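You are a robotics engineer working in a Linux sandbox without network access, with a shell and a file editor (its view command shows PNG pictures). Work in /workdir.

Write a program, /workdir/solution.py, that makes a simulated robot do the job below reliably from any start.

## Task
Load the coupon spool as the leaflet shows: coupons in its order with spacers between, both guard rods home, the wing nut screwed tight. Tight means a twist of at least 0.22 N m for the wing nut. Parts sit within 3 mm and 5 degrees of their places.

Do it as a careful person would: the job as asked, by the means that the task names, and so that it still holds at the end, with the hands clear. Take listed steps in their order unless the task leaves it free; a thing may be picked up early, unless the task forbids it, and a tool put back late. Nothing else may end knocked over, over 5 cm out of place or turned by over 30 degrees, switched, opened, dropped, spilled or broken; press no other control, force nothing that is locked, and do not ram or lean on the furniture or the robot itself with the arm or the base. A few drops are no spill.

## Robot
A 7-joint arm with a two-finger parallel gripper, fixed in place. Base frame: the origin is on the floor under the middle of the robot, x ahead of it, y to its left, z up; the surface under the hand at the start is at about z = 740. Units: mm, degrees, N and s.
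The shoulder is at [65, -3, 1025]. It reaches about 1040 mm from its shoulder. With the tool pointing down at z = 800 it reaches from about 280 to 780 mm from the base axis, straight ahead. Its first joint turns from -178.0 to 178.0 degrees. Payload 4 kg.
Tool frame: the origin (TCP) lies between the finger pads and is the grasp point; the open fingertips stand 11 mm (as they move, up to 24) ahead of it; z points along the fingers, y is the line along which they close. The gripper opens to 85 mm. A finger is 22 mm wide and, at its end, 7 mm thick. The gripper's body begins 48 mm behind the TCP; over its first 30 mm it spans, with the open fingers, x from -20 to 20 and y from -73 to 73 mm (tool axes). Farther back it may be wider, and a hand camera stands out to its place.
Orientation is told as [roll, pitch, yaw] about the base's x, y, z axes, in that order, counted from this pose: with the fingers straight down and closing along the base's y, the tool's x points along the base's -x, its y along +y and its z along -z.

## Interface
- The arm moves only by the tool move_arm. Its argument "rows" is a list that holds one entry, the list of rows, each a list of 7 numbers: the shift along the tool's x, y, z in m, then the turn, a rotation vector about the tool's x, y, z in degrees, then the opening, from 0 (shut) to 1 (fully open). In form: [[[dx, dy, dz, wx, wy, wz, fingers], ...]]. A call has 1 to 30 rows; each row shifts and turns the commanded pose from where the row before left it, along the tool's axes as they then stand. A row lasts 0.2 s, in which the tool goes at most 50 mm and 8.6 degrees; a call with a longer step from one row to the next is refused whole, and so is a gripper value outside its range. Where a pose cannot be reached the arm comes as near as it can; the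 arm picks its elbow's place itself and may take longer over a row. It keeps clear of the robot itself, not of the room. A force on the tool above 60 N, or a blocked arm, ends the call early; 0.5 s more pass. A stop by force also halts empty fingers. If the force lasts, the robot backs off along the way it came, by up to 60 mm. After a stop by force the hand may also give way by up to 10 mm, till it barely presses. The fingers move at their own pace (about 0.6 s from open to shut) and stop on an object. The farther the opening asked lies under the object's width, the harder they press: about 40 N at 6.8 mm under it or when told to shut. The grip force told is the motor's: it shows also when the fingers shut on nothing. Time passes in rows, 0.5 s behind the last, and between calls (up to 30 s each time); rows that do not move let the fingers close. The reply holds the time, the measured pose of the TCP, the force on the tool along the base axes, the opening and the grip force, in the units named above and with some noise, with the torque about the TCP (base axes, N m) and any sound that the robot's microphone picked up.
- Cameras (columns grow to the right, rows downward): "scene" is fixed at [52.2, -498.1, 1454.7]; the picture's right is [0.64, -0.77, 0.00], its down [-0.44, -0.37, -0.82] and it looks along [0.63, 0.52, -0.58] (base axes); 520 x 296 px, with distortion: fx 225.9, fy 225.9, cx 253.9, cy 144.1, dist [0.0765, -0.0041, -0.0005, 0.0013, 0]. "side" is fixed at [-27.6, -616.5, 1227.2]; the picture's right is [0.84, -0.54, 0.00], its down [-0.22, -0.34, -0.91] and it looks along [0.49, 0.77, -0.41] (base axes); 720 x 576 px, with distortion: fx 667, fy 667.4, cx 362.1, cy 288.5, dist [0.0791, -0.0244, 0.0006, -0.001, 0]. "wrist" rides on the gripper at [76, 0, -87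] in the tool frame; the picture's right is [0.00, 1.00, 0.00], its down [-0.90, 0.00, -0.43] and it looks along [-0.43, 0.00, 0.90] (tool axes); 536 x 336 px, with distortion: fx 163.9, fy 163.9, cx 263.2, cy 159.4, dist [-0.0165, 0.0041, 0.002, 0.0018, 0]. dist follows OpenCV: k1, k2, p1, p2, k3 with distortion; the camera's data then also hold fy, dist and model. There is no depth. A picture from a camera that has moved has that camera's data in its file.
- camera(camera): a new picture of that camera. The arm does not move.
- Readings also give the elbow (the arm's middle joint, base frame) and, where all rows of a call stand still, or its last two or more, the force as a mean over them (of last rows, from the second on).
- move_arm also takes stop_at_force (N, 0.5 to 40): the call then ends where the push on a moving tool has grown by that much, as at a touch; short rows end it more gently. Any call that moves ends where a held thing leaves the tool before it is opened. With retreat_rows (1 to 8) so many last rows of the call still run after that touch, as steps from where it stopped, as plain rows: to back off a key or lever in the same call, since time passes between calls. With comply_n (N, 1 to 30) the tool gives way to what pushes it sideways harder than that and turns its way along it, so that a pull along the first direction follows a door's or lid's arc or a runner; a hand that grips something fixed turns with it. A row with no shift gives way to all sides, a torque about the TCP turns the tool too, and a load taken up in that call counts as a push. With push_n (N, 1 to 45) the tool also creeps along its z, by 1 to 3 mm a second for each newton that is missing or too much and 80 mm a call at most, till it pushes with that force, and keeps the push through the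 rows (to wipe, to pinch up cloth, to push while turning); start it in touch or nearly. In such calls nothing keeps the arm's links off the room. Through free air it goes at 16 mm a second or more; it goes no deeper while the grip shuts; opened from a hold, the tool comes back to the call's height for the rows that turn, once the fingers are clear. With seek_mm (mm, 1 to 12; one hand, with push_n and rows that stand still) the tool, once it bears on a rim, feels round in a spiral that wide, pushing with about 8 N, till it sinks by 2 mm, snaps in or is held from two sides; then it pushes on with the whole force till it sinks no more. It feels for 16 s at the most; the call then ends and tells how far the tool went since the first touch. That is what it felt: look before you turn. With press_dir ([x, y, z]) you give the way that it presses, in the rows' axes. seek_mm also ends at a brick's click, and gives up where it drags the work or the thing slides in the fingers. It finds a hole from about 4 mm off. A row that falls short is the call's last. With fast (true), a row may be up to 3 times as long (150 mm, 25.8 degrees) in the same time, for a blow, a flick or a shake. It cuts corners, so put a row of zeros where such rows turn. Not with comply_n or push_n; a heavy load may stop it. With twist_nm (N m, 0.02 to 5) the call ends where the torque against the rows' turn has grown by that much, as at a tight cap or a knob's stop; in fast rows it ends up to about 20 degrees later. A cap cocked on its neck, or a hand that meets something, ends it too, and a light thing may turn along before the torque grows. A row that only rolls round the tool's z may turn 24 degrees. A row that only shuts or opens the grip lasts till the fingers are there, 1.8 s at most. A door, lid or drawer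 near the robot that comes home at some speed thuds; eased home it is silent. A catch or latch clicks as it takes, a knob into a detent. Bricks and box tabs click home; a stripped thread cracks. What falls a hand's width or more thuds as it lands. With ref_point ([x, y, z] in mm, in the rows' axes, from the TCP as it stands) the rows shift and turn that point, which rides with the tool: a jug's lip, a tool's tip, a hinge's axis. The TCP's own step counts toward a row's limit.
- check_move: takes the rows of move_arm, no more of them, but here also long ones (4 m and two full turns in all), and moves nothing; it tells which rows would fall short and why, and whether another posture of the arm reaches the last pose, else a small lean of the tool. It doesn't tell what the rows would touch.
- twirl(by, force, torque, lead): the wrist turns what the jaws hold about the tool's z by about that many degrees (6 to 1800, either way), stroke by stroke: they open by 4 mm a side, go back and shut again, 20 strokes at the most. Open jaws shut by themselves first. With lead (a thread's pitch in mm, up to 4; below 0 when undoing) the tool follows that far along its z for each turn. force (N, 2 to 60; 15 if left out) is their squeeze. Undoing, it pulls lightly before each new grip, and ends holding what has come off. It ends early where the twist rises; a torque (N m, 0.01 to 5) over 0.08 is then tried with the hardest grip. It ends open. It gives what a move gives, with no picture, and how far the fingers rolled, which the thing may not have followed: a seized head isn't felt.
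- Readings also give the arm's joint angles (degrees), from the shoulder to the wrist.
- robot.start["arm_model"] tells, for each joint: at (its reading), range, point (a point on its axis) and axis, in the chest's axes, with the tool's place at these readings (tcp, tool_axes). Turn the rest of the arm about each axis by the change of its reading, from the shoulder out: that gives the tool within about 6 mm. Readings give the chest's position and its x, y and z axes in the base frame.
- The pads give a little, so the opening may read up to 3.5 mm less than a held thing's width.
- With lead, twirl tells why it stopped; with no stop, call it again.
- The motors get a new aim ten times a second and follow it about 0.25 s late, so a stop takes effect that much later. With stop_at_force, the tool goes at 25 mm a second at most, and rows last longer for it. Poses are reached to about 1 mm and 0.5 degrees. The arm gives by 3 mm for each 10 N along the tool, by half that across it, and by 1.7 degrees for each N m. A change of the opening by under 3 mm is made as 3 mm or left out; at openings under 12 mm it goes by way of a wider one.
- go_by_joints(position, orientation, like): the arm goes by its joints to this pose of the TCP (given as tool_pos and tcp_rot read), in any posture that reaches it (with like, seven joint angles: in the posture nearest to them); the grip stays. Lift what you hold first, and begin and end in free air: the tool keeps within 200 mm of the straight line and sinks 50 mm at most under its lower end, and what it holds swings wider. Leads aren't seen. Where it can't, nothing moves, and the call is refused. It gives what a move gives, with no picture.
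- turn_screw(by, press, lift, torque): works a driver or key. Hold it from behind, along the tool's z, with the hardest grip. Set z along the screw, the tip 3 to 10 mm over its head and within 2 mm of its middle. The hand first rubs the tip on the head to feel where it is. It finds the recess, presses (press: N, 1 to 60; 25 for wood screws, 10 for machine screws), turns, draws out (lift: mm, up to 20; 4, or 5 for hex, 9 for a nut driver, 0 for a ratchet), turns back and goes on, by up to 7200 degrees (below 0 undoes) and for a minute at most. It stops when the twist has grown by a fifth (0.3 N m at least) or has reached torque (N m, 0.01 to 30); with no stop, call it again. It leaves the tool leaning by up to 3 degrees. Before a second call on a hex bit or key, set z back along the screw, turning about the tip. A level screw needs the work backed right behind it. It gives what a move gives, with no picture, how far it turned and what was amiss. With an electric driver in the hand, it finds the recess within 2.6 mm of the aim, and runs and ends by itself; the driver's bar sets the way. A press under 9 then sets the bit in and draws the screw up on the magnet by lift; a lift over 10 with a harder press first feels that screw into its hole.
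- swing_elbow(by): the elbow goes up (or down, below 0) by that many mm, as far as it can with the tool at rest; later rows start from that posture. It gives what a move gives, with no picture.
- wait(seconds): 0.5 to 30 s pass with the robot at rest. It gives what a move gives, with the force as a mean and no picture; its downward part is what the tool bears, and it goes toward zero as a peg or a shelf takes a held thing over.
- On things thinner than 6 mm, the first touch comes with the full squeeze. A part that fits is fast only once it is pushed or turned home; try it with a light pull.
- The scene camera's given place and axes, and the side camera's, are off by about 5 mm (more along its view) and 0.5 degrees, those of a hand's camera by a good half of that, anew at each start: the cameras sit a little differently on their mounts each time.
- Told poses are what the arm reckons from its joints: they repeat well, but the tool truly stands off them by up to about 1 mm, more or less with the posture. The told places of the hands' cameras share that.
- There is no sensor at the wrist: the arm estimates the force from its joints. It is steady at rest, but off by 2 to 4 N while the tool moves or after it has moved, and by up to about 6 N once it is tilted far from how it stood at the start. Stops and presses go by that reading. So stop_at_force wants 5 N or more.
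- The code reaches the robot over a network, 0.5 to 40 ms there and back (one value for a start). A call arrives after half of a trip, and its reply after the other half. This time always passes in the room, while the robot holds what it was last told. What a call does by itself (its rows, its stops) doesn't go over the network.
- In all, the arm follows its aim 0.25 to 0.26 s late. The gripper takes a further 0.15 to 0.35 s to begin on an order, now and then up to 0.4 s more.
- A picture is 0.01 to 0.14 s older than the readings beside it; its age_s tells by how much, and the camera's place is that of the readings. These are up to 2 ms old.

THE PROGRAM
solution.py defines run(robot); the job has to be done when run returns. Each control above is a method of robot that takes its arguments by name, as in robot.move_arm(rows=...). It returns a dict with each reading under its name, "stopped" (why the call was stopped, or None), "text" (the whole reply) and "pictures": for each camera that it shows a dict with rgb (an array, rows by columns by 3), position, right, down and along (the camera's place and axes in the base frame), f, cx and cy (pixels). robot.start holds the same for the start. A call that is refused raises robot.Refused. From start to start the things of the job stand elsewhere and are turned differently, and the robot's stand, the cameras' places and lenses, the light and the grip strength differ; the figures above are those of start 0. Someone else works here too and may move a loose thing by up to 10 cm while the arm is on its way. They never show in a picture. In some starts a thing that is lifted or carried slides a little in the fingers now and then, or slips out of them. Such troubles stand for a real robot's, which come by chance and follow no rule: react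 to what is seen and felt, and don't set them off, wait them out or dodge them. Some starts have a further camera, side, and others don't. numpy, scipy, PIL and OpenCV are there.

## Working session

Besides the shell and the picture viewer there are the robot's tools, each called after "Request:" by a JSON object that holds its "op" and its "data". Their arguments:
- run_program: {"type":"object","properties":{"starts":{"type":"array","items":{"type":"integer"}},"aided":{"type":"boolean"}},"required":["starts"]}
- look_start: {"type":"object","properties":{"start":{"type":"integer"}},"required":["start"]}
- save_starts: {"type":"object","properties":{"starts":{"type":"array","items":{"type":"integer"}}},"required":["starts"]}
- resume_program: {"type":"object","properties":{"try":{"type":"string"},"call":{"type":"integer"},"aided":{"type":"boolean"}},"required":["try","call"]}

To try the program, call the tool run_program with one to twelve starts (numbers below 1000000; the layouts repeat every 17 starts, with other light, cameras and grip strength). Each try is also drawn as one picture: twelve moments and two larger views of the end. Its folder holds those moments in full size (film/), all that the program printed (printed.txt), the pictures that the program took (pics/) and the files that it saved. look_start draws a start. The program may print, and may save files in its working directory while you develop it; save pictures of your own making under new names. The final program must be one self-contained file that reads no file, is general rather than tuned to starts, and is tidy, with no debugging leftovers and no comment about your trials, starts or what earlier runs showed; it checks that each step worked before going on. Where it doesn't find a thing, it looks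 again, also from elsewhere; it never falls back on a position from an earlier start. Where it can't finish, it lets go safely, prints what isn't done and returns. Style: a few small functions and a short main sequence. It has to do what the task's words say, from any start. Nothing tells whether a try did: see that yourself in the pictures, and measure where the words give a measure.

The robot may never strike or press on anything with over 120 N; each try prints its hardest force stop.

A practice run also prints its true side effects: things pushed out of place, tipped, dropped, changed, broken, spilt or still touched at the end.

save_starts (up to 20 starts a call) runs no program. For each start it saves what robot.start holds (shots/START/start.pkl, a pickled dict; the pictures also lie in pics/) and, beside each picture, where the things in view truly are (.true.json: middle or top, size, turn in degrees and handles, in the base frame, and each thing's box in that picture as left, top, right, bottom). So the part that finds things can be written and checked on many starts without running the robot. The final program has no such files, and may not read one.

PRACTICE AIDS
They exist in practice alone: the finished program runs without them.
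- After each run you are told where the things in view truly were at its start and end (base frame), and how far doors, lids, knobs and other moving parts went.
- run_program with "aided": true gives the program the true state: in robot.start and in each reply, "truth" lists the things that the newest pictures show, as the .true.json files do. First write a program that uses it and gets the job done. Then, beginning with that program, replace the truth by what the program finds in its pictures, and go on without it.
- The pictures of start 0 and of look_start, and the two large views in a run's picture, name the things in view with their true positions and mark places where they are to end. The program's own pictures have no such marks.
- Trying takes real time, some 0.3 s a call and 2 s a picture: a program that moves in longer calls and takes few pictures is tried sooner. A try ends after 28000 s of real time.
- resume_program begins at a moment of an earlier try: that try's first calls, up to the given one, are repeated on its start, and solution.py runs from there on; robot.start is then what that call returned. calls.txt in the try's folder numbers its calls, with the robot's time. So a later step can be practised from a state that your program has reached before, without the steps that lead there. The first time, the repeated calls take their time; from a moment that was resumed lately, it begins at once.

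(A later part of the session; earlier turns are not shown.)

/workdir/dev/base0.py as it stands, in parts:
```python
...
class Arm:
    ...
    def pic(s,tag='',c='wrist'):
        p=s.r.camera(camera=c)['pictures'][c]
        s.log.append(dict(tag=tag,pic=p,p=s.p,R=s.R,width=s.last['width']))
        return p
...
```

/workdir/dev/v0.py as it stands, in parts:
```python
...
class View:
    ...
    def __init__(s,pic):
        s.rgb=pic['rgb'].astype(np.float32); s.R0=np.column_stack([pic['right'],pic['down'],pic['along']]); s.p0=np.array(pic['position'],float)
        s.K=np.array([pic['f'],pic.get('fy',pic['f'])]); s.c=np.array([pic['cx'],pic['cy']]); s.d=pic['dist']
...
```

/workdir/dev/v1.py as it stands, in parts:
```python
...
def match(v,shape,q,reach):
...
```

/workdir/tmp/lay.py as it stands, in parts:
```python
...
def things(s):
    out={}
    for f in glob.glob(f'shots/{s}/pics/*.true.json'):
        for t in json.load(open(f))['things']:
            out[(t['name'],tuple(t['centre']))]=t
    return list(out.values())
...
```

View /workdir/tmp/a.png

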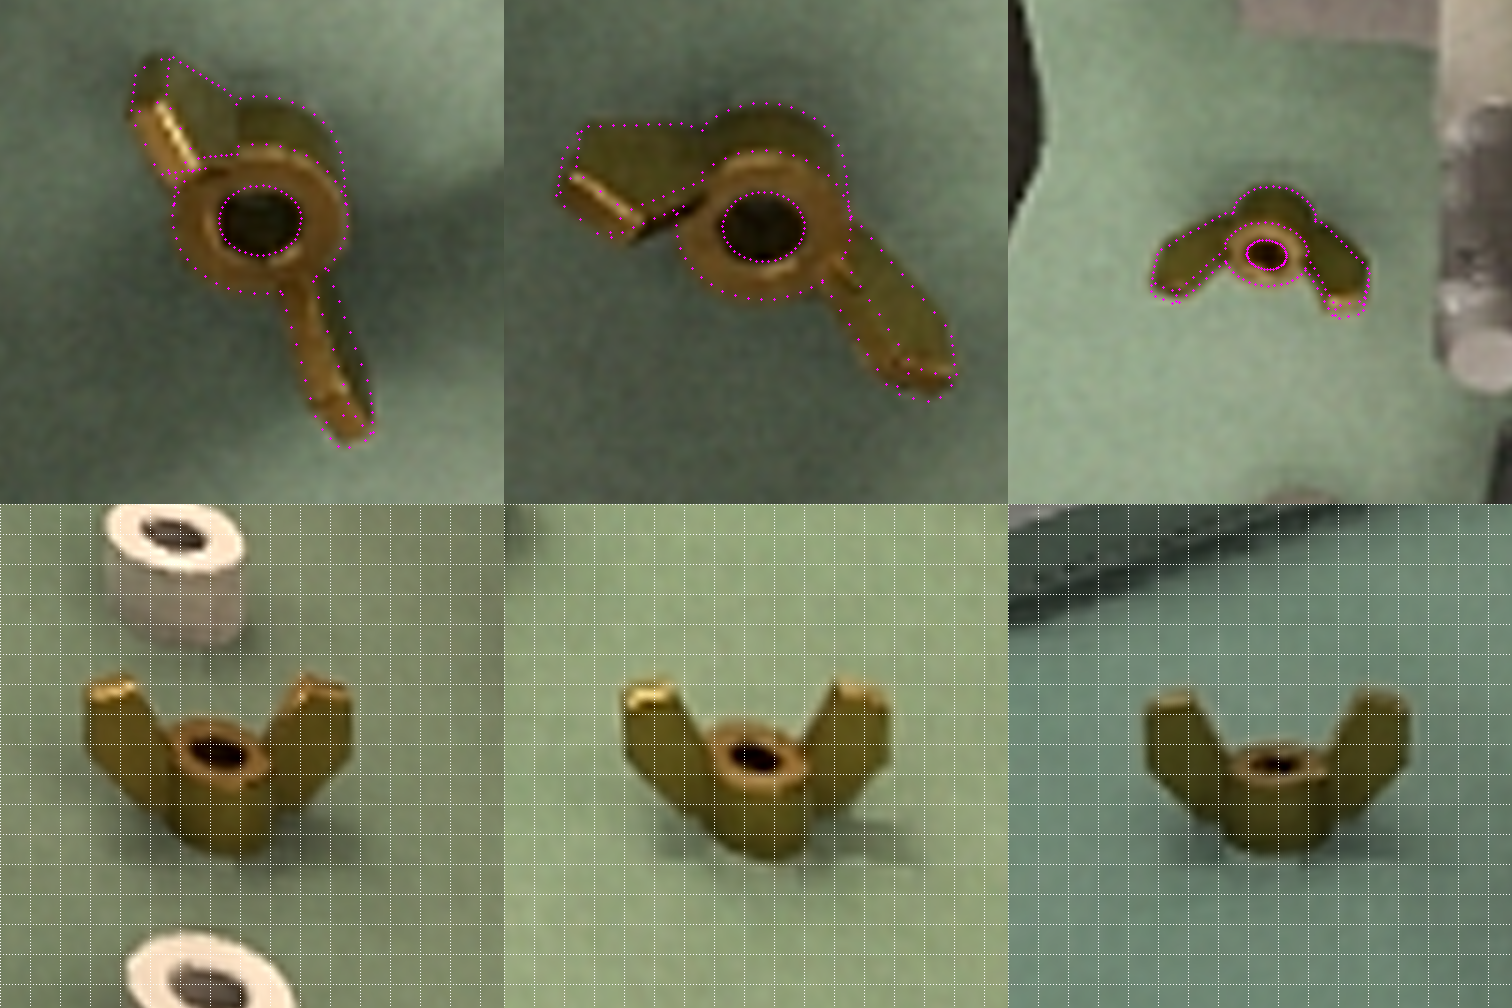

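```bash
cd /workdir; mkdir -p src; cat > src/a_geom.py <<'E'
"""Loads the coupon spool as its leaflet shows, guided by the wrist camera.

Every part has a simple solid model. Parts are found in a top-down map of the
bench and then measured by fitting the model's edges to close pictures, on the
bench as well as in the hand. Units: mm, degrees, N. Poses are 4 x 4 matrices.
"""
from dataclasses import dataclass
from functools import lru_cache
from itertools import product

import cv2
import numpy as np
from numpy.linalg import inv, norm
from scipy.spatial import ConvexHull
from scipy.spatial.transform import Rotation

LEAFLET_ORDER = ["copper", "scaled", "brass", "coated", "aluminium"]

BENCH = 740.0
PLATE, COLLAR, POST = 16.0, 30.0, 155.0     # heights on the spool base
ROD_HOLE = 60.0                             # from the post to a guard rod
WRIST = 310.0                               # from the TCP back to the wrist joint
REACH = (262.0, 715.0)                      # usable span from shoulder to wrist
MAX_SPIN = 160.0                            # hand's heading against the arm's
UP = np.array([0.0, 0.0, 1.0])


class Trouble(Exception):
    """A step went wrong, but may be tried again."""


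# ---------------------------------------------------------------- geometry

def pose(at=(0, 0, 0), turn=(0, 0, 0)):
    """The pose with this origin and rotation vector."""
    result = np.eye(4)
    result[:3, :3] = Rotation.from_rotvec(turn, degrees=True).as_matrix()
    result[:3, 3] = at
    return result


def numbers(frame):
    """Origin and rotation vector of a pose, as six numbers."""
    return np.r_[frame[:3, 3], Rotation.from_matrix(frame[:3, :3]).as_rotvec(degrees=True)]


def placed(frame, points):
    return np.asarray(points) @ frame[:3, :3].T + frame[:3, 3]


def raised(frame, height):
    return pose(height * UP) @ frame


def bearing(vector):
    return np.degrees(np.arctan2(vector[1], vector[0]))


def wrap(angle, period=360):
    return (angle + period / 2) % period - period / 2


def hand_pose(at, heading, lean=0.0):
    """Fingers down, camera towards heading; a lean swings the fingers that way."""
    return pose(at, heading * UP) @ pose(turn=(0, -lean, 0)) @ pose(turn=(180, 0, 0))


def heading_of(tool):
    return bearing(tool[:3, 1]) + 90


class Solid:
    """A convex body whose edges are sampled in short pieces."""

    def __init__(self, corners, piece=2.0):
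        hull = ConvexHull(corners)
        self.faces = hull.equations
        self.planes = np.unique(hull.equations.round(5), axis=0)
        pieces = []
        for i, k in product(range(len(hull.simplices)), range(3)):
            j = hull.neighbors[i, k]
            bend = self.faces[i, :3] @ self.faces[j, :3]
            if j > i and bend < 0.9999:
                a, b = hull.points[np.delete(hull.simplices[i], k)]
                n = int(np.ceil(norm(b - a) / piece))
                pieces += [(a + (b - a) * (m + 0.5) / n, (b - a) / n, (i, j), bend < 0.8) for m in range(n)]
        self.points, self.steps, self.sides, self.sharp = map(np.array, zip(*pieces))

    def edges(self, eye):
        """Middles and lengthwise steps of the outline and creases that face eye."""
        front = (self.faces @ np.r_[eye, 1] > 0)[self.sides]
        shown = (front[:, 0] != front[:, 1]) | (front[:, 0] & self.sharp)
        return self.points[shown], self.steps[shown]

    def hides(self, points, eye, margin):
        """Which of the points lie behind this body, grown by margin."""
        a = points @ self.planes[:, :3].T + self.planes[:, 3] - margin
        b = self.planes @ np.r_[eye, 1] - margin
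        cut = a / np.where(np.abs(a - b) < 1e-9, 1e-9, a - b)
        return np.where(a > b, cut, 0).max(1).clip(0) < np.where(a <= b, cut, 1).min(1).clip(None, 1)

    def gap(self, points):
        """A lower bound of the distance to the nearest of the points."""
        return (points @ self.planes[:, :3].T + self.planes[:, 3]).max(1).min()


def block(xs, ys, zs, piece=2.0):
    return Solid(list(product(xs, ys, zs)), piece)


def cylinder(radius, low, high, x=0.0, piece=2.0):
    angles = np.radians(np.arange(0, 360, 10))
    return Solid([(x + radius * np.cos(a), radius * np.sin(a), z) for a in angles for z in (low, high)], piece)


def hole(radius, face, x=0.0):
    """A hole's rim in the face at this height: a plug that barely stands out."""
    return cylinder(radius, face - 2, face + 0.02, x)


def fingertips(width):
    """How far the fingertips stand ahead of the TCP at this opening."""
    return 57.15 * np.sqrt(1 - (width / 114.3 - 0.1) ** 2) - 32.9


@lru_cache(maxsize=None)
def hand_solids(width):
    """Fingers and palm, then gripper body, wrist and the two camera housings."""
    tip, half, solids = fingertips(width), width / 2, []
    for side in (-1, 1):
        def level(x, inner, outer, z):
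            return list(product((-x, x), (side * inner, side * outer), (z,)))
        solids += [Solid(level(11, half, half + 7, tip) + level(11, half, half + 7, tip - 38), 5),
                   Solid(level(8, half + 6, half + 11, tip - 11) + level(14, half + 6, half + 24, tip - 40), 5),
                   Solid(level(20, half + 1, half + 31, tip - 37) + level(20, 8, 73, -90), 8)]
    return solids + [block((-20, 20), (-40, 40), (-80, -48), 8), cylinder(40, -145, -75, piece=30),
                     cylinder(49, -360, -145, piece=30), block((35, 108), (-22, 22), (-122, -72), 8),
                     block((0, 92), (-48, 48), (-195, -155), 12)]


@dataclass(eq=False)
class Kind:
    """A kind of thing, and how it is gripped while upright, in its own axes."""
    solids: list
    width: float = 0.0      # between the pads, along y
    middle: float = 0.0     # height at which the tool's axis meets the part's
    tips: float = 0.0       # height of the fingertips
    round: bool = False


WING = [(7, 1), (11, 2.5), (22, 13), (22, 22), (14.5, 24), (7, 9)]
COUPON = Kind([cylinder(24, 0, 5), hole(5.8, 5)], 48, 2.5, -6, round=True)
SPACER = Kind([cylinder(11.5, 0, 14), hole(5.7, 14)], 23, 8, 2, round=True)
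BAR = Kind([block((-75.5, 75.5), (-16, 16), (0, 10)), hole(5.7, 10),
            hole(4.7, 10, ROD_HOLE), hole(4.7, 10, -ROD_HOLE)], 32, 5, 2)
ROD = Kind([cylinder(7.7, 0, 20), cylinder(3.8, -128, 0.5, piece=4)], 16, 12, 2, round=True)
NUT = Kind([cylinder(9, 0, 10.5), hole(4.2, 10.5)]
           + [Solid([(s * x, y, z) for x, z in WING for y in (-1.8, 1.8)]) for s in (-1, 1)], 18, 6, 2.5)
BASE = Kind([block((-80, 80), (-42, 42), (0, PLATE), 3), cylinder(11.5, 15, COLLAR),
             cylinder(4.8, 29, 132, piece=4), cylinder(3.9, 131, POST - 1.5),
             hole(5.7, PLATE, ROD_HOLE), hole(5.7, PLATE, -ROD_HOLE)])
HOLDER = Kind([block((-55, 55), (-28, 28), (0, 40), 3)])
BOARD = Kind([block((-80, 80), (-120, 120), (0, 8), 4)])


@dataclass(eq=False)
class Thing:
    name: str
    kind: Kind
    pose: np.ndarray

    @property
    def at(self):
        return self.pose[:3, 3]

    @property
    def upright(self):
        return self.pose[2, 2] > 0.7


def gap_between(solids, frame, thing):
    """The clearance between a thing and these solids, which stand at frame."""
    between = inv(thing.pose) @ frame
    mine = placed(between, np.vstack([s.points for s in solids]))
    its = placed(inv(between), np.vstack([s.points[::3] for s in thing.kind.solids]))
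    return min([s.gap(mine) for s in thing.kind.solids] + [s.gap(its) for s in solids])

E
cat > src/b_view.py <<'E'

# ---------------------------------------------------------------- measuring in pictures

CAMERA_ON_TOOL = pose((76.3, 0, -87.3)) @ pose(turn=(0, -25.48, 0)) @ pose(turn=(0, 0, 90))
MOUNT_DOUBT = np.array([3, 3, 3, 0.3, 0.3, 0.3])
ON_BENCH = np.array([8, 8, 0.7, 0.01, 0.01, 8])     # doubts about a pose, as six numbers


class View:
    """A wrist picture. mount, shared by all views, corrects the camera's told pose."""

    def __init__(self, picture, width, mount):
        self.rgb = picture["rgb"].astype(np.float32)
        self.width, self.mount = int(round(width)), mount
        self.told = pose(picture["position"])
        self.told[:3, :3] = Rotation.from_matrix(
            np.column_stack([picture[k] for k in ("right", "down", "along")])).as_matrix()
        self.tool = self.told @ inv(CAMERA_ON_TOOL)
        self.focal = np.array([picture["f"], picture.get("fy", picture["f"])])
        self.centre = np.array([picture["cx"], picture["cy"]])
        self.distortion = picture.get("dist", np.zeros(5))
        smooth = cv2.GaussianBlur(self.rgb, (0, 0), 0.6)
        self.slopes = [cv2.Sobel(smooth, cv2.CV_32F, *order) / 8 for order in ((1, 0), (0, 1))]

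    @property
    def camera(self):
        return self.told @ pose(self.mount[:3], self.mount[3:])

    def pixels(self, points, camera=None):
        seen = placed(inv(self.camera if camera is None else camera), points)
        x, y = np.moveaxis((seen[..., :2] / seen[..., 2:].clip(1)).clip(-3, 3), -1, 0)
        k1, k2, p1, p2, k3 = self.distortion
        r2 = x * x + y * y
        radial = 1 + r2 * (k1 + r2 * (k2 + r2 * k3))
        return self.centre + self.focal * np.stack([x * radial + 2 * p1 * x * y + p2 * (r2 + 2 * x * x),
                                                    y * radial + 2 * p2 * x * y + p1 * (r2 + 2 * y * y)], -1)

    def outline(self, thing, others):
        """The thing's visible edge points (own axes), their normals and lengths in pixels."""
        eye = self.camera[:3, 3]
        own_eye = placed(inv(thing.pose), eye)
        points, steps = map(np.vstack, zip(*(s.edges(own_eye) for s in thing.kind.solids)))
        world = placed(thing.pose, points)
        pixels = self.pixels(world)
        shown = (pixels > 4).all(1) & (pixels < np.array(self.rgb.shape[1::-1]) - 5).all(1)
        screens = [(thing.kind.solids, thing.pose, -0.1), (hand_solids(self.width)[:7], self.tool, 1.0)]
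        screens += [(o.kind.solids, o.pose, 0.5) for o in others
                    if o is not thing and norm((o.at - thing.at)[:2]) < 220]
        for solids, frame, margin in screens:
            for solid in solids:
                shown[shown] = ~solid.hides(placed(inv(frame), world[shown]), placed(inv(frame), eye), margin)
        along = self.pixels(placed(thing.pose, points + steps))[shown] - pixels[shown]
        length = norm(along, axis=1) + 1e-9
        return points[shown], along[:, ::-1] * [-1, 1] / length[:, None], length

    def contrast(self, pixels, normals):
        """The change of colour per pixel across the edges; one row for each normal."""
        dx, dy = (cv2.remap(s, pixels.astype(np.float32), None, cv2.INTER_CUBIC) for s in self.slopes)
        return norm(dx * normals[:, None, :1] + dy * normals[:, None, 1:], axis=2)

    def nearest_edges(self, pixels, normals, span):
        """How far along each normal the picture's edge lies, and how clear it is (0 to 1)."""
        shifts = np.arange(-span - 0.5, span + 0.6, 0.5)
        profile = self.contrast(pixels[:, None] + shifts[:, None] * normals[:, None], normals)
        inner = profile[:, 1:-1]
        peak = (inner >= profile[:, :-2]) & (inner > profile[:, 2:])
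        best = np.argmax(peak * np.sqrt(inner) * np.exp(-1.4 * (shifts[1:-1] / span) ** 2), 1)
        rows = np.arange(len(best))
        a, b, c = (profile[rows, best + k] for k in range(3))
        shift = shifts[best + 1] + 0.25 * ((a - c) / np.minimum(a - 2 * b + c, -1e-6)).clip(-1, 1)
        return shift, peak[rows, best] * ((b - 3) / 12).clip(0, 1)


def edge_equations(thing, view, others, span):
    """Weighted equations that move the thing (6 unknowns) and the camera (6) onto the edges."""
    points, normals, length = view.outline(thing, others)
    if len(points) < 5:
        return np.zeros((0, 12)), np.zeros(0)
    world, camera = placed(thing.pose, points), view.camera
    pixels = view.pixels(world)
    shift, clear = view.nearest_edges(pixels, normals, span)
    nudges = [pose(d[:3], d[3:]) for d in 0.05 * np.eye(6)]
    moved = ([view.pixels(placed(thing.pose @ n, points), camera) for n in nudges]
             + [view.pixels(world, camera @ n) for n in nudges])
    slopes = ((np.array(moved) - pixels) * normals).sum(2).T / 0.05
    weight = np.sqrt(clear * length / (1 + (3 * shift / span) ** 2))
    return slopes * weight[:, None], shift * weight


def fit(things, views, others, doubt=ON_BENCH, spans=(4, 3, 2, 1.5, 1.5), calibrate=False):
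    """Moves the things, and with calibrate the camera's mount, till their edges match."""
    starts, mount = [t.pose for t in things], views[0].mount
    stiff = np.r_[np.tile(1 / doubt, len(things)), 1 / MOUNT_DOUBT if calibrate else np.full(6, 1e4)]
    for span in spans:
        gone = [numbers(inv(start) @ t.pose) for start, t in zip(starts, things)]
        left, right = [np.diag(stiff)], [-stiff * np.r_[np.ravel(gone), mount * calibrate]]
        for (i, thing), view in product(enumerate(things), views):
            slopes, shift = edge_equations(thing, view, others, span)
            rows = np.zeros((len(shift), len(stiff)))
            rows[:, 6 * i:6 * i + 6], rows[:, -6:] = slopes[:, :6], slopes[:, 6:]
            left.append(rows)
            right.append(shift)
        step = np.linalg.lstsq(np.vstack(left), np.concatenate(right), rcond=None)[0].reshape(-1, 6)
        for thing, change in zip(things, step):
            thing.pose = thing.pose @ pose(change[:3], change[3:])
        mount += step[-1] * calibrate


def quality(thing, views, others):
    """The share of the thing's visible edges that the pictures bear out."""
    found = total = 0.0
    for view in views:
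        points, normals, length = view.outline(thing, others)
        if len(points) >= 5:
            shift, clear = view.nearest_edges(view.pixels(placed(thing.pose, points)), normals, 1.5)
            found += (length * np.sqrt(clear) * (np.abs(shift) < 0.8)).sum()
            total += length.sum()
    return found / max(total, 25)


def search(thing, views, others, **ranges):
    """Moves the thing to the best of a grid of shifts (x, y, z) and turns (rx, ry, rz)."""
    grid = np.array(list(product(*(ranges.get(k, [0.0]) for k in ("x", "y", "z", "rx", "ry", "rz")))))
    turns = Rotation.from_rotvec(grid[:, 3:], degrees=True).as_matrix()
    score = -1e-3 * norm(grid, axis=1)
    for view in views:
        points, normals, length = view.outline(thing, others)
        if len(points) >= 5:
            moved = np.einsum("kij,nj->nki", turns, points) + grid[:, :3]
            score += length @ np.sqrt(view.contrast(view.pixels(placed(thing.pose, moved)), normals).clip(2, 30))
    best = grid[np.argmax(score)]
    thing.pose = thing.pose @ pose(best[:3], best[3:])


def around(span, step):
    return np.arange(-span, span + step / 2, step)

E
cat > dev/util.py <<'E'
def save(im,f='tmp/a.png'): cv2.imwrite(f,np.clip(im,0,255).astype(np.uint8)[...,::-1])
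def grid(ims,cols):
    ims=list(ims)
    while len(ims)%cols: ims.append(ims[0]*0)
    return np.vstack([np.hstack(ims[i:i+cols]) for i in range(0,len(ims),cols)])
def overlay(v,things,others=(),size=None,out=360):
    uv=np.vstack([v.pixels(placed(t.pose,v.outline(t,others)[0])) for t in things])
    if not len(uv): uv=v.pixels(things[0].at[None])
    c=(uv.min(0)+uv.max(0))/2; size=size or max(50,1.3*np.ptp(uv,axis=0).max()); k=out/size
    A=np.array([[k,0,(size/2-c[0])*k],[0,k,(size/2-c[1])*k]])
    im=np.ascontiguousarray(cv2.warpAffine(v.rgb,A,(out,out),flags=cv2.INTER_CUBIC))
    for u in uv@A[:,:2].T+A[:,2]: cv2.circle(im,tuple(int(round(a)) for a in u),0,(255,0,255),2)
    return im
np.set_printoptions(precision=2,suppress=True,linewidth=200)
E
cat > dev/load.py <<'E'
import glob,pickle,json,sys,time
for f in sorted(glob.glob('/workdir/src/*.py'))+['/workdir/dev/util.py']: exec(compile(open(f).read(),f,'exec'))
E
cat > tmp/t.py <<'E'
exec(open('dev/load.py').read())
log,tr=pickle.load(open('runs/004_start0/log.pkl','rb'))
m=pickle.load(open('tmp/cal0.pkl','rb'))[1]
v=View(log[0]['pic'],85,m); print(numbers(inv(v.tool)@np.block([[log[0]['R'],log[0]['p'][:,None]],[np.zeros(3),1]])))
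ims=[]
def drawhand(v,tool,w,n,k,crop):
    im=cv2.resize(255*(v.rgb/255)**.6,None,fx=k,fy=k,interpolation=cv2.INTER_CUBIC)
    eye=placed(inv(tool),v.camera[:3,3])
    for s in hand_solids(w)[:n]:
        P,T=s.edges(eye)
        for a,b in zip(v.pixels(placed(tool,P-T/2)),v.pixels(placed(tool,P+T/2))): cv2.line(im,tuple(((a+.5)*k).astype(int)),tuple(((b+.5)*k).astype(int)),(255,0,255),1)
    return im[crop[1]:crop[1]+500,crop[0]:crop[0]+640]
ims.append(drawhand(v,v.tool,85,7,1.5,(80,0)))
d=json.load(open('runs/003_start0/pics/007_wrist.json'));d['rgb']=cv2.imread('runs/003_start0/pics/007_wrist.png')[...,::-1]
v=View(d,8,m);ims.append(drawhand(v,v.tool,8,7,1.5,(80,0)))
for s,c in ((8,(150,20)),(12,(100,0)),(6,(380,0)),(13,(60,0))):
    d=pickle.load(open(f'shots/{s}/start.pkl','rb'));v=View(d['pictures']['side'],85,np.zeros(6))
    tool=View(d['pictures']['wrist'],85,np.zeros(6)).tool
    u=v.pixels(tool[None,:3,3])[0]*2.2
    ims.append(drawhand(v,tool,85,99,2.2,(max(0,int(u[0]-320)),max(0,int(u[1]-450)))))
save(grid(ims,3))
E
time python3 tmp/t.py
```

```text
[-0.01  0.21 -0.1  -0.05  0.    0.03]
real	0m0.824s
user	0m0.769s
sys	0m0.217s
```

View /workdir/tmp/a.png

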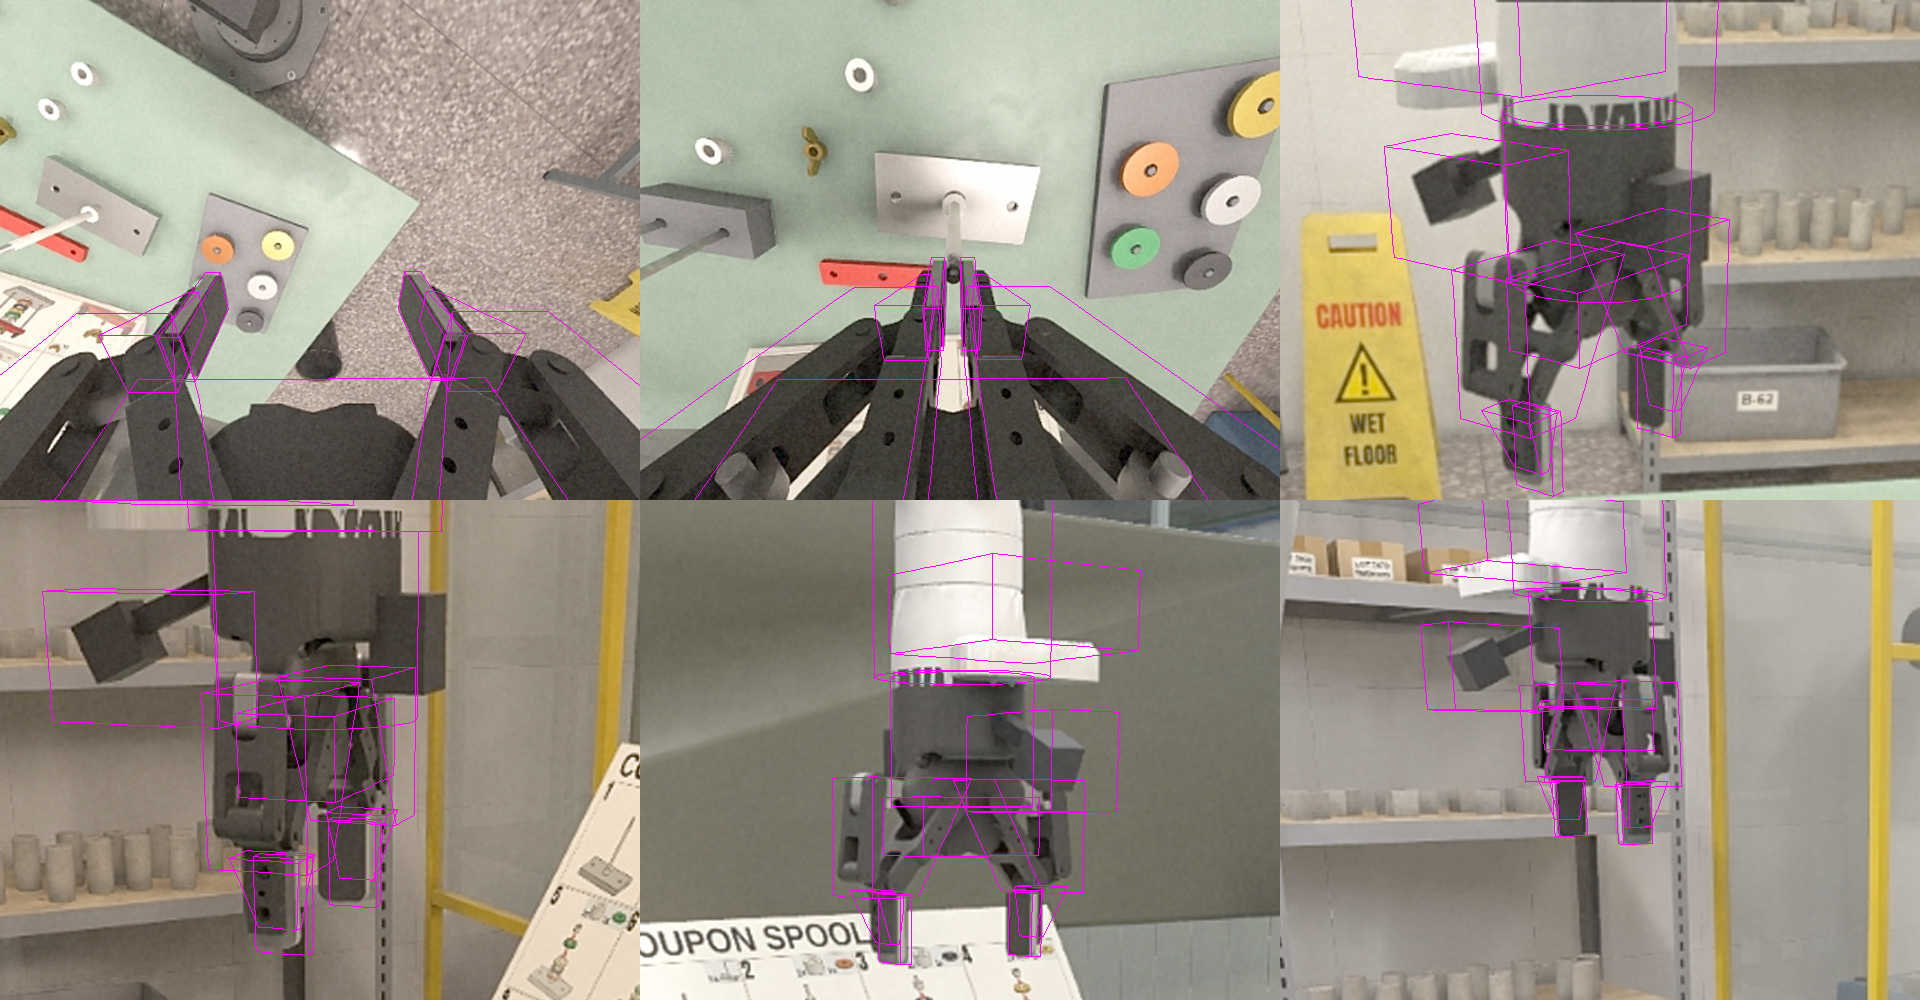

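```bash
cd /workdir && ls . src dev runs tmp && cat src/a_geom.py
```

```text
.:
dev
pics
runs
shots
solution.py
src
start0
tmp

dev:
base0.py
load.py
mont.py
util.py
v0.py
v1.py

runs:
002_start8
003_start0
004_start0
005_start0
006_start18
006_start19
006_start20
006_start21
006_start22
006_start23

src:
a_geom.py
b_view.py

tmp:
a.png
cal0.pkl
lay.png
lay.py
lay2.py
side0.png
side1.png
side2.png
t.py
"""Loads the coupon spool as its leaflet shows, guided by the wrist camera.

Every part has a simple solid model. Parts are found in a top-down map of the
bench and then measured by fitting the model's edges to close pictures, on the
bench as well as in the hand. Units: mm, degrees, N. Poses are 4 x 4 matrices.
"""
from dataclasses import dataclass
from functools import lru_cache
from itertools import product

import cv2
import numpy as np
from numpy.linalg import inv, norm
from scipy.spatial import ConvexHull
from scipy.spatial.transform import Rotation

LEAFLET_ORDER = ["copper", "scaled", "brass", "coated", "aluminium"]

BENCH = 740.0
PLATE, COLLAR, POST = 16.0, 30.0, 155.0     # heights on the spool base
ROD_HOLE = 60.0                             # from the post to a guard rod
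WRIST = 310.0                               # from the TCP back to the wrist joint
REACH = (262.0, 715.0)                      # usable span from shoulder to wrist
MAX_SPIN = 160.0                            # hand's heading against the arm's
UP = np.array([0.0, 0.0, 1.0])


class Trouble(Exception):
    """A step went wrong, but may be tried again."""


# ---------------------------------------------------------------- geometry

def pose(at=(0, 0, 0), turn=(0, 0, 0)):
    """The pose with this origin and rotation vector."""
    result = np.eye(4)
    result[:3, :3] = Rotation.from_rotvec(turn, degrees=True).as_matrix()
    result[:3, 3] = at
    return result


def numbers(frame):
    """Origin and rotation vector of a pose, as six numbers."""
    return np.r_[frame[:3, 3], Rotation.from_matrix(frame[:3, :3]).as_rotvec(degrees=True)]


def placed(frame, points):
    return np.asarray(points) @ frame[:3, :3].T + frame[:3, 3]


def raised(frame, height):
    return pose(height * UP) @ frame


def bearing(vector):
    return np.degrees(np.arctan2(vector[1], vector[0]))


def wrap(angle, period=360):
    return (angle + period / 2) % period - period / 2


def hand_pose(at, heading, lean=0.0):
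    """Fingers down, camera towards heading; a lean swings the fingers that way."""
    return pose(at, heading * UP) @ pose(turn=(0, -lean, 0)) @ pose(turn=(180, 0, 0))


def heading_of(tool):
    return bearing(tool[:3, 1]) + 90


class Solid:
    """A convex body whose edges are sampled in short pieces."""

    def __init__(self, corners, piece=2.0):
        hull = ConvexHull(corners)
        self.faces = hull.equations
        self.planes = np.unique(hull.equations.round(5), axis=0)
        pieces = []
        for i, k in product(range(len(hull.simplices)), range(3)):
            j = hull.neighbors[i, k]
            bend = self.faces[i, :3] @ self.faces[j, :3]
            if j > i and bend < 0.9999:
                a, b = hull.points[np.delete(hull.simplices[i], k)]
                n = int(np.ceil(norm(b - a) / piece))
                pieces += [(a + (b - a) * (m + 0.5) / n, (b - a) / n, (i, j), bend < 0.8) for m in range(n)]
        self.points, self.steps, self.sides, self.sharp = map(np.array, zip(*pieces))

    def edges(self, eye):
        """Middles and lengthwise steps of the outline and creases that face eye."""
        front = (self.faces @ np.r_[eye, 1] > 0)[self.sides]
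        shown = (front[:, 0] != front[:, 1]) | (front[:, 0] & self.sharp)
        return self.points[shown], self.steps[shown]

    def hides(self, points, eye, margin):
        """Which of the points lie behind this body, grown by margin."""
        a = points @ self.planes[:, :3].T + self.planes[:, 3] - margin
        b = self.planes @ np.r_[eye, 1] - margin
        cut = a / np.where(np.abs(a - b) < 1e-9, 1e-9, a - b)
        return np.where(a > b, cut, 0).max(1).clip(0) < np.where(a <= b, cut, 1).min(1).clip(None, 1)

    def gap(self, points):
        """A lower bound of the distance to the nearest of the points."""
        return (points @ self.planes[:, :3].T + self.planes[:, 3]).max(1).min()


def block(xs, ys, zs, piece=2.0):
    return Solid(list(product(xs, ys, zs)), piece)


def cylinder(radius, low, high, x=0.0, piece=2.0):
    angles = np.radians(np.arange(0, 360, 10))
    return Solid([(x + radius * np.cos(a), radius * np.sin(a), z) for a in angles for z in (low, high)], piece)


def hole(radius, face, x=0.0):
    """A hole's rim in the face at this height: a plug that barely stands out."""
    return cylinder(radius, face - 2, face + 0.02, x)


def fingertips(width):
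    """How far the fingertips stand ahead of the TCP at this opening."""
    return 57.15 * np.sqrt(1 - (width / 114.3 - 0.1) ** 2) - 32.9


@lru_cache(maxsize=None)
def hand_solids(width):
    """Fingers and palm, then gripper body, wrist and the two camera housings."""
    tip, half, solids = fingertips(width), width / 2, []
    for side in (-1, 1):
        def level(x, inner, outer, z):
            return list(product((-x, x), (side * inner, side * outer), (z,)))
        solids += [Solid(level(11, half, half + 7, tip) + level(11, half, half + 7, tip - 38), 5),
                   Solid(level(8, half + 6, half + 11, tip - 11) + level(14, half + 6, half + 24, tip - 40), 5),
                   Solid(level(20, half + 1, half + 31, tip - 37) + level(20, 8, 73, -90), 8)]
    return solids + [block((-20, 20), (-40, 40), (-80, -48), 8), cylinder(40, -145, -75, piece=30),
                     cylinder(49, -360, -145, piece=30), block((35, 108), (-22, 22), (-122, -72), 8),
                     block((0, 92), (-48, 48), (-195, -155), 12)]


@dataclass(eq=False)
class Kind:
    """A kind of thing, and how it is gripped while upright, in its own axes."""
    solids: list
    width: float = 0.0      # between the pads, along y
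    middle: float = 0.0     # height at which the tool's axis meets the part's
    tips: float = 0.0       # height of the fingertips
    round: bool = False


WING = [(7, 1), (11, 2.5), (22, 13), (22, 22), (14.5, 24), (7, 9)]
COUPON = Kind([cylinder(24, 0, 5), hole(5.8, 5)], 48, 2.5, -6, round=True)
SPACER = Kind([cylinder(11.5, 0, 14), hole(5.7, 14)], 23, 8, 2, round=True)
BAR = Kind([block((-75.5, 75.5), (-16, 16), (0, 10)), hole(5.7, 10),
            hole(4.7, 10, ROD_HOLE), hole(4.7, 10, -ROD_HOLE)], 32, 5, 2)
ROD = Kind([cylinder(7.7, 0, 20), cylinder(3.8, -128, 0.5, piece=4)], 16, 12, 2, round=True)
NUT = Kind([cylinder(9, 0, 10.5), hole(4.2, 10.5)]
           + [Solid([(s * x, y, z) for x, z in WING for y in (-1.8, 1.8)]) for s in (-1, 1)], 18, 6, 2.5)
BASE = Kind([block((-80, 80), (-42, 42), (0, PLATE), 3), cylinder(11.5, 15, COLLAR),
             cylinder(4.8, 29, 132, piece=4), cylinder(3.9, 131, POST - 1.5),
             hole(5.7, PLATE, ROD_HOLE), hole(5.7, PLATE, -ROD_HOLE)])
HOLDER = Kind([block((-55, 55), (-28, 28), (0, 40), 3)])
BOARD = Kind([block((-80, 80), (-120, 120), (0, 8), 4)])


@dataclass(eq=False)
class Thing:
    name: str
    kind: Kind
    pose: np.ndarray

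    @property
    def at(self):
        return self.pose[:3, 3]

    @property
    def upright(self):
        return self.pose[2, 2] > 0.7


def gap_between(solids, frame, thing):
    """The clearance between a thing and these solids, which stand at frame."""
    between = inv(thing.pose) @ frame
    mine = placed(between, np.vstack([s.points for s in solids]))
    its = placed(inv(between), np.vstack([s.points[::3] for s in thing.kind.solids]))
    return min([s.gap(mine) for s in thing.kind.solids] + [s.gap(its) for s in solids])
```

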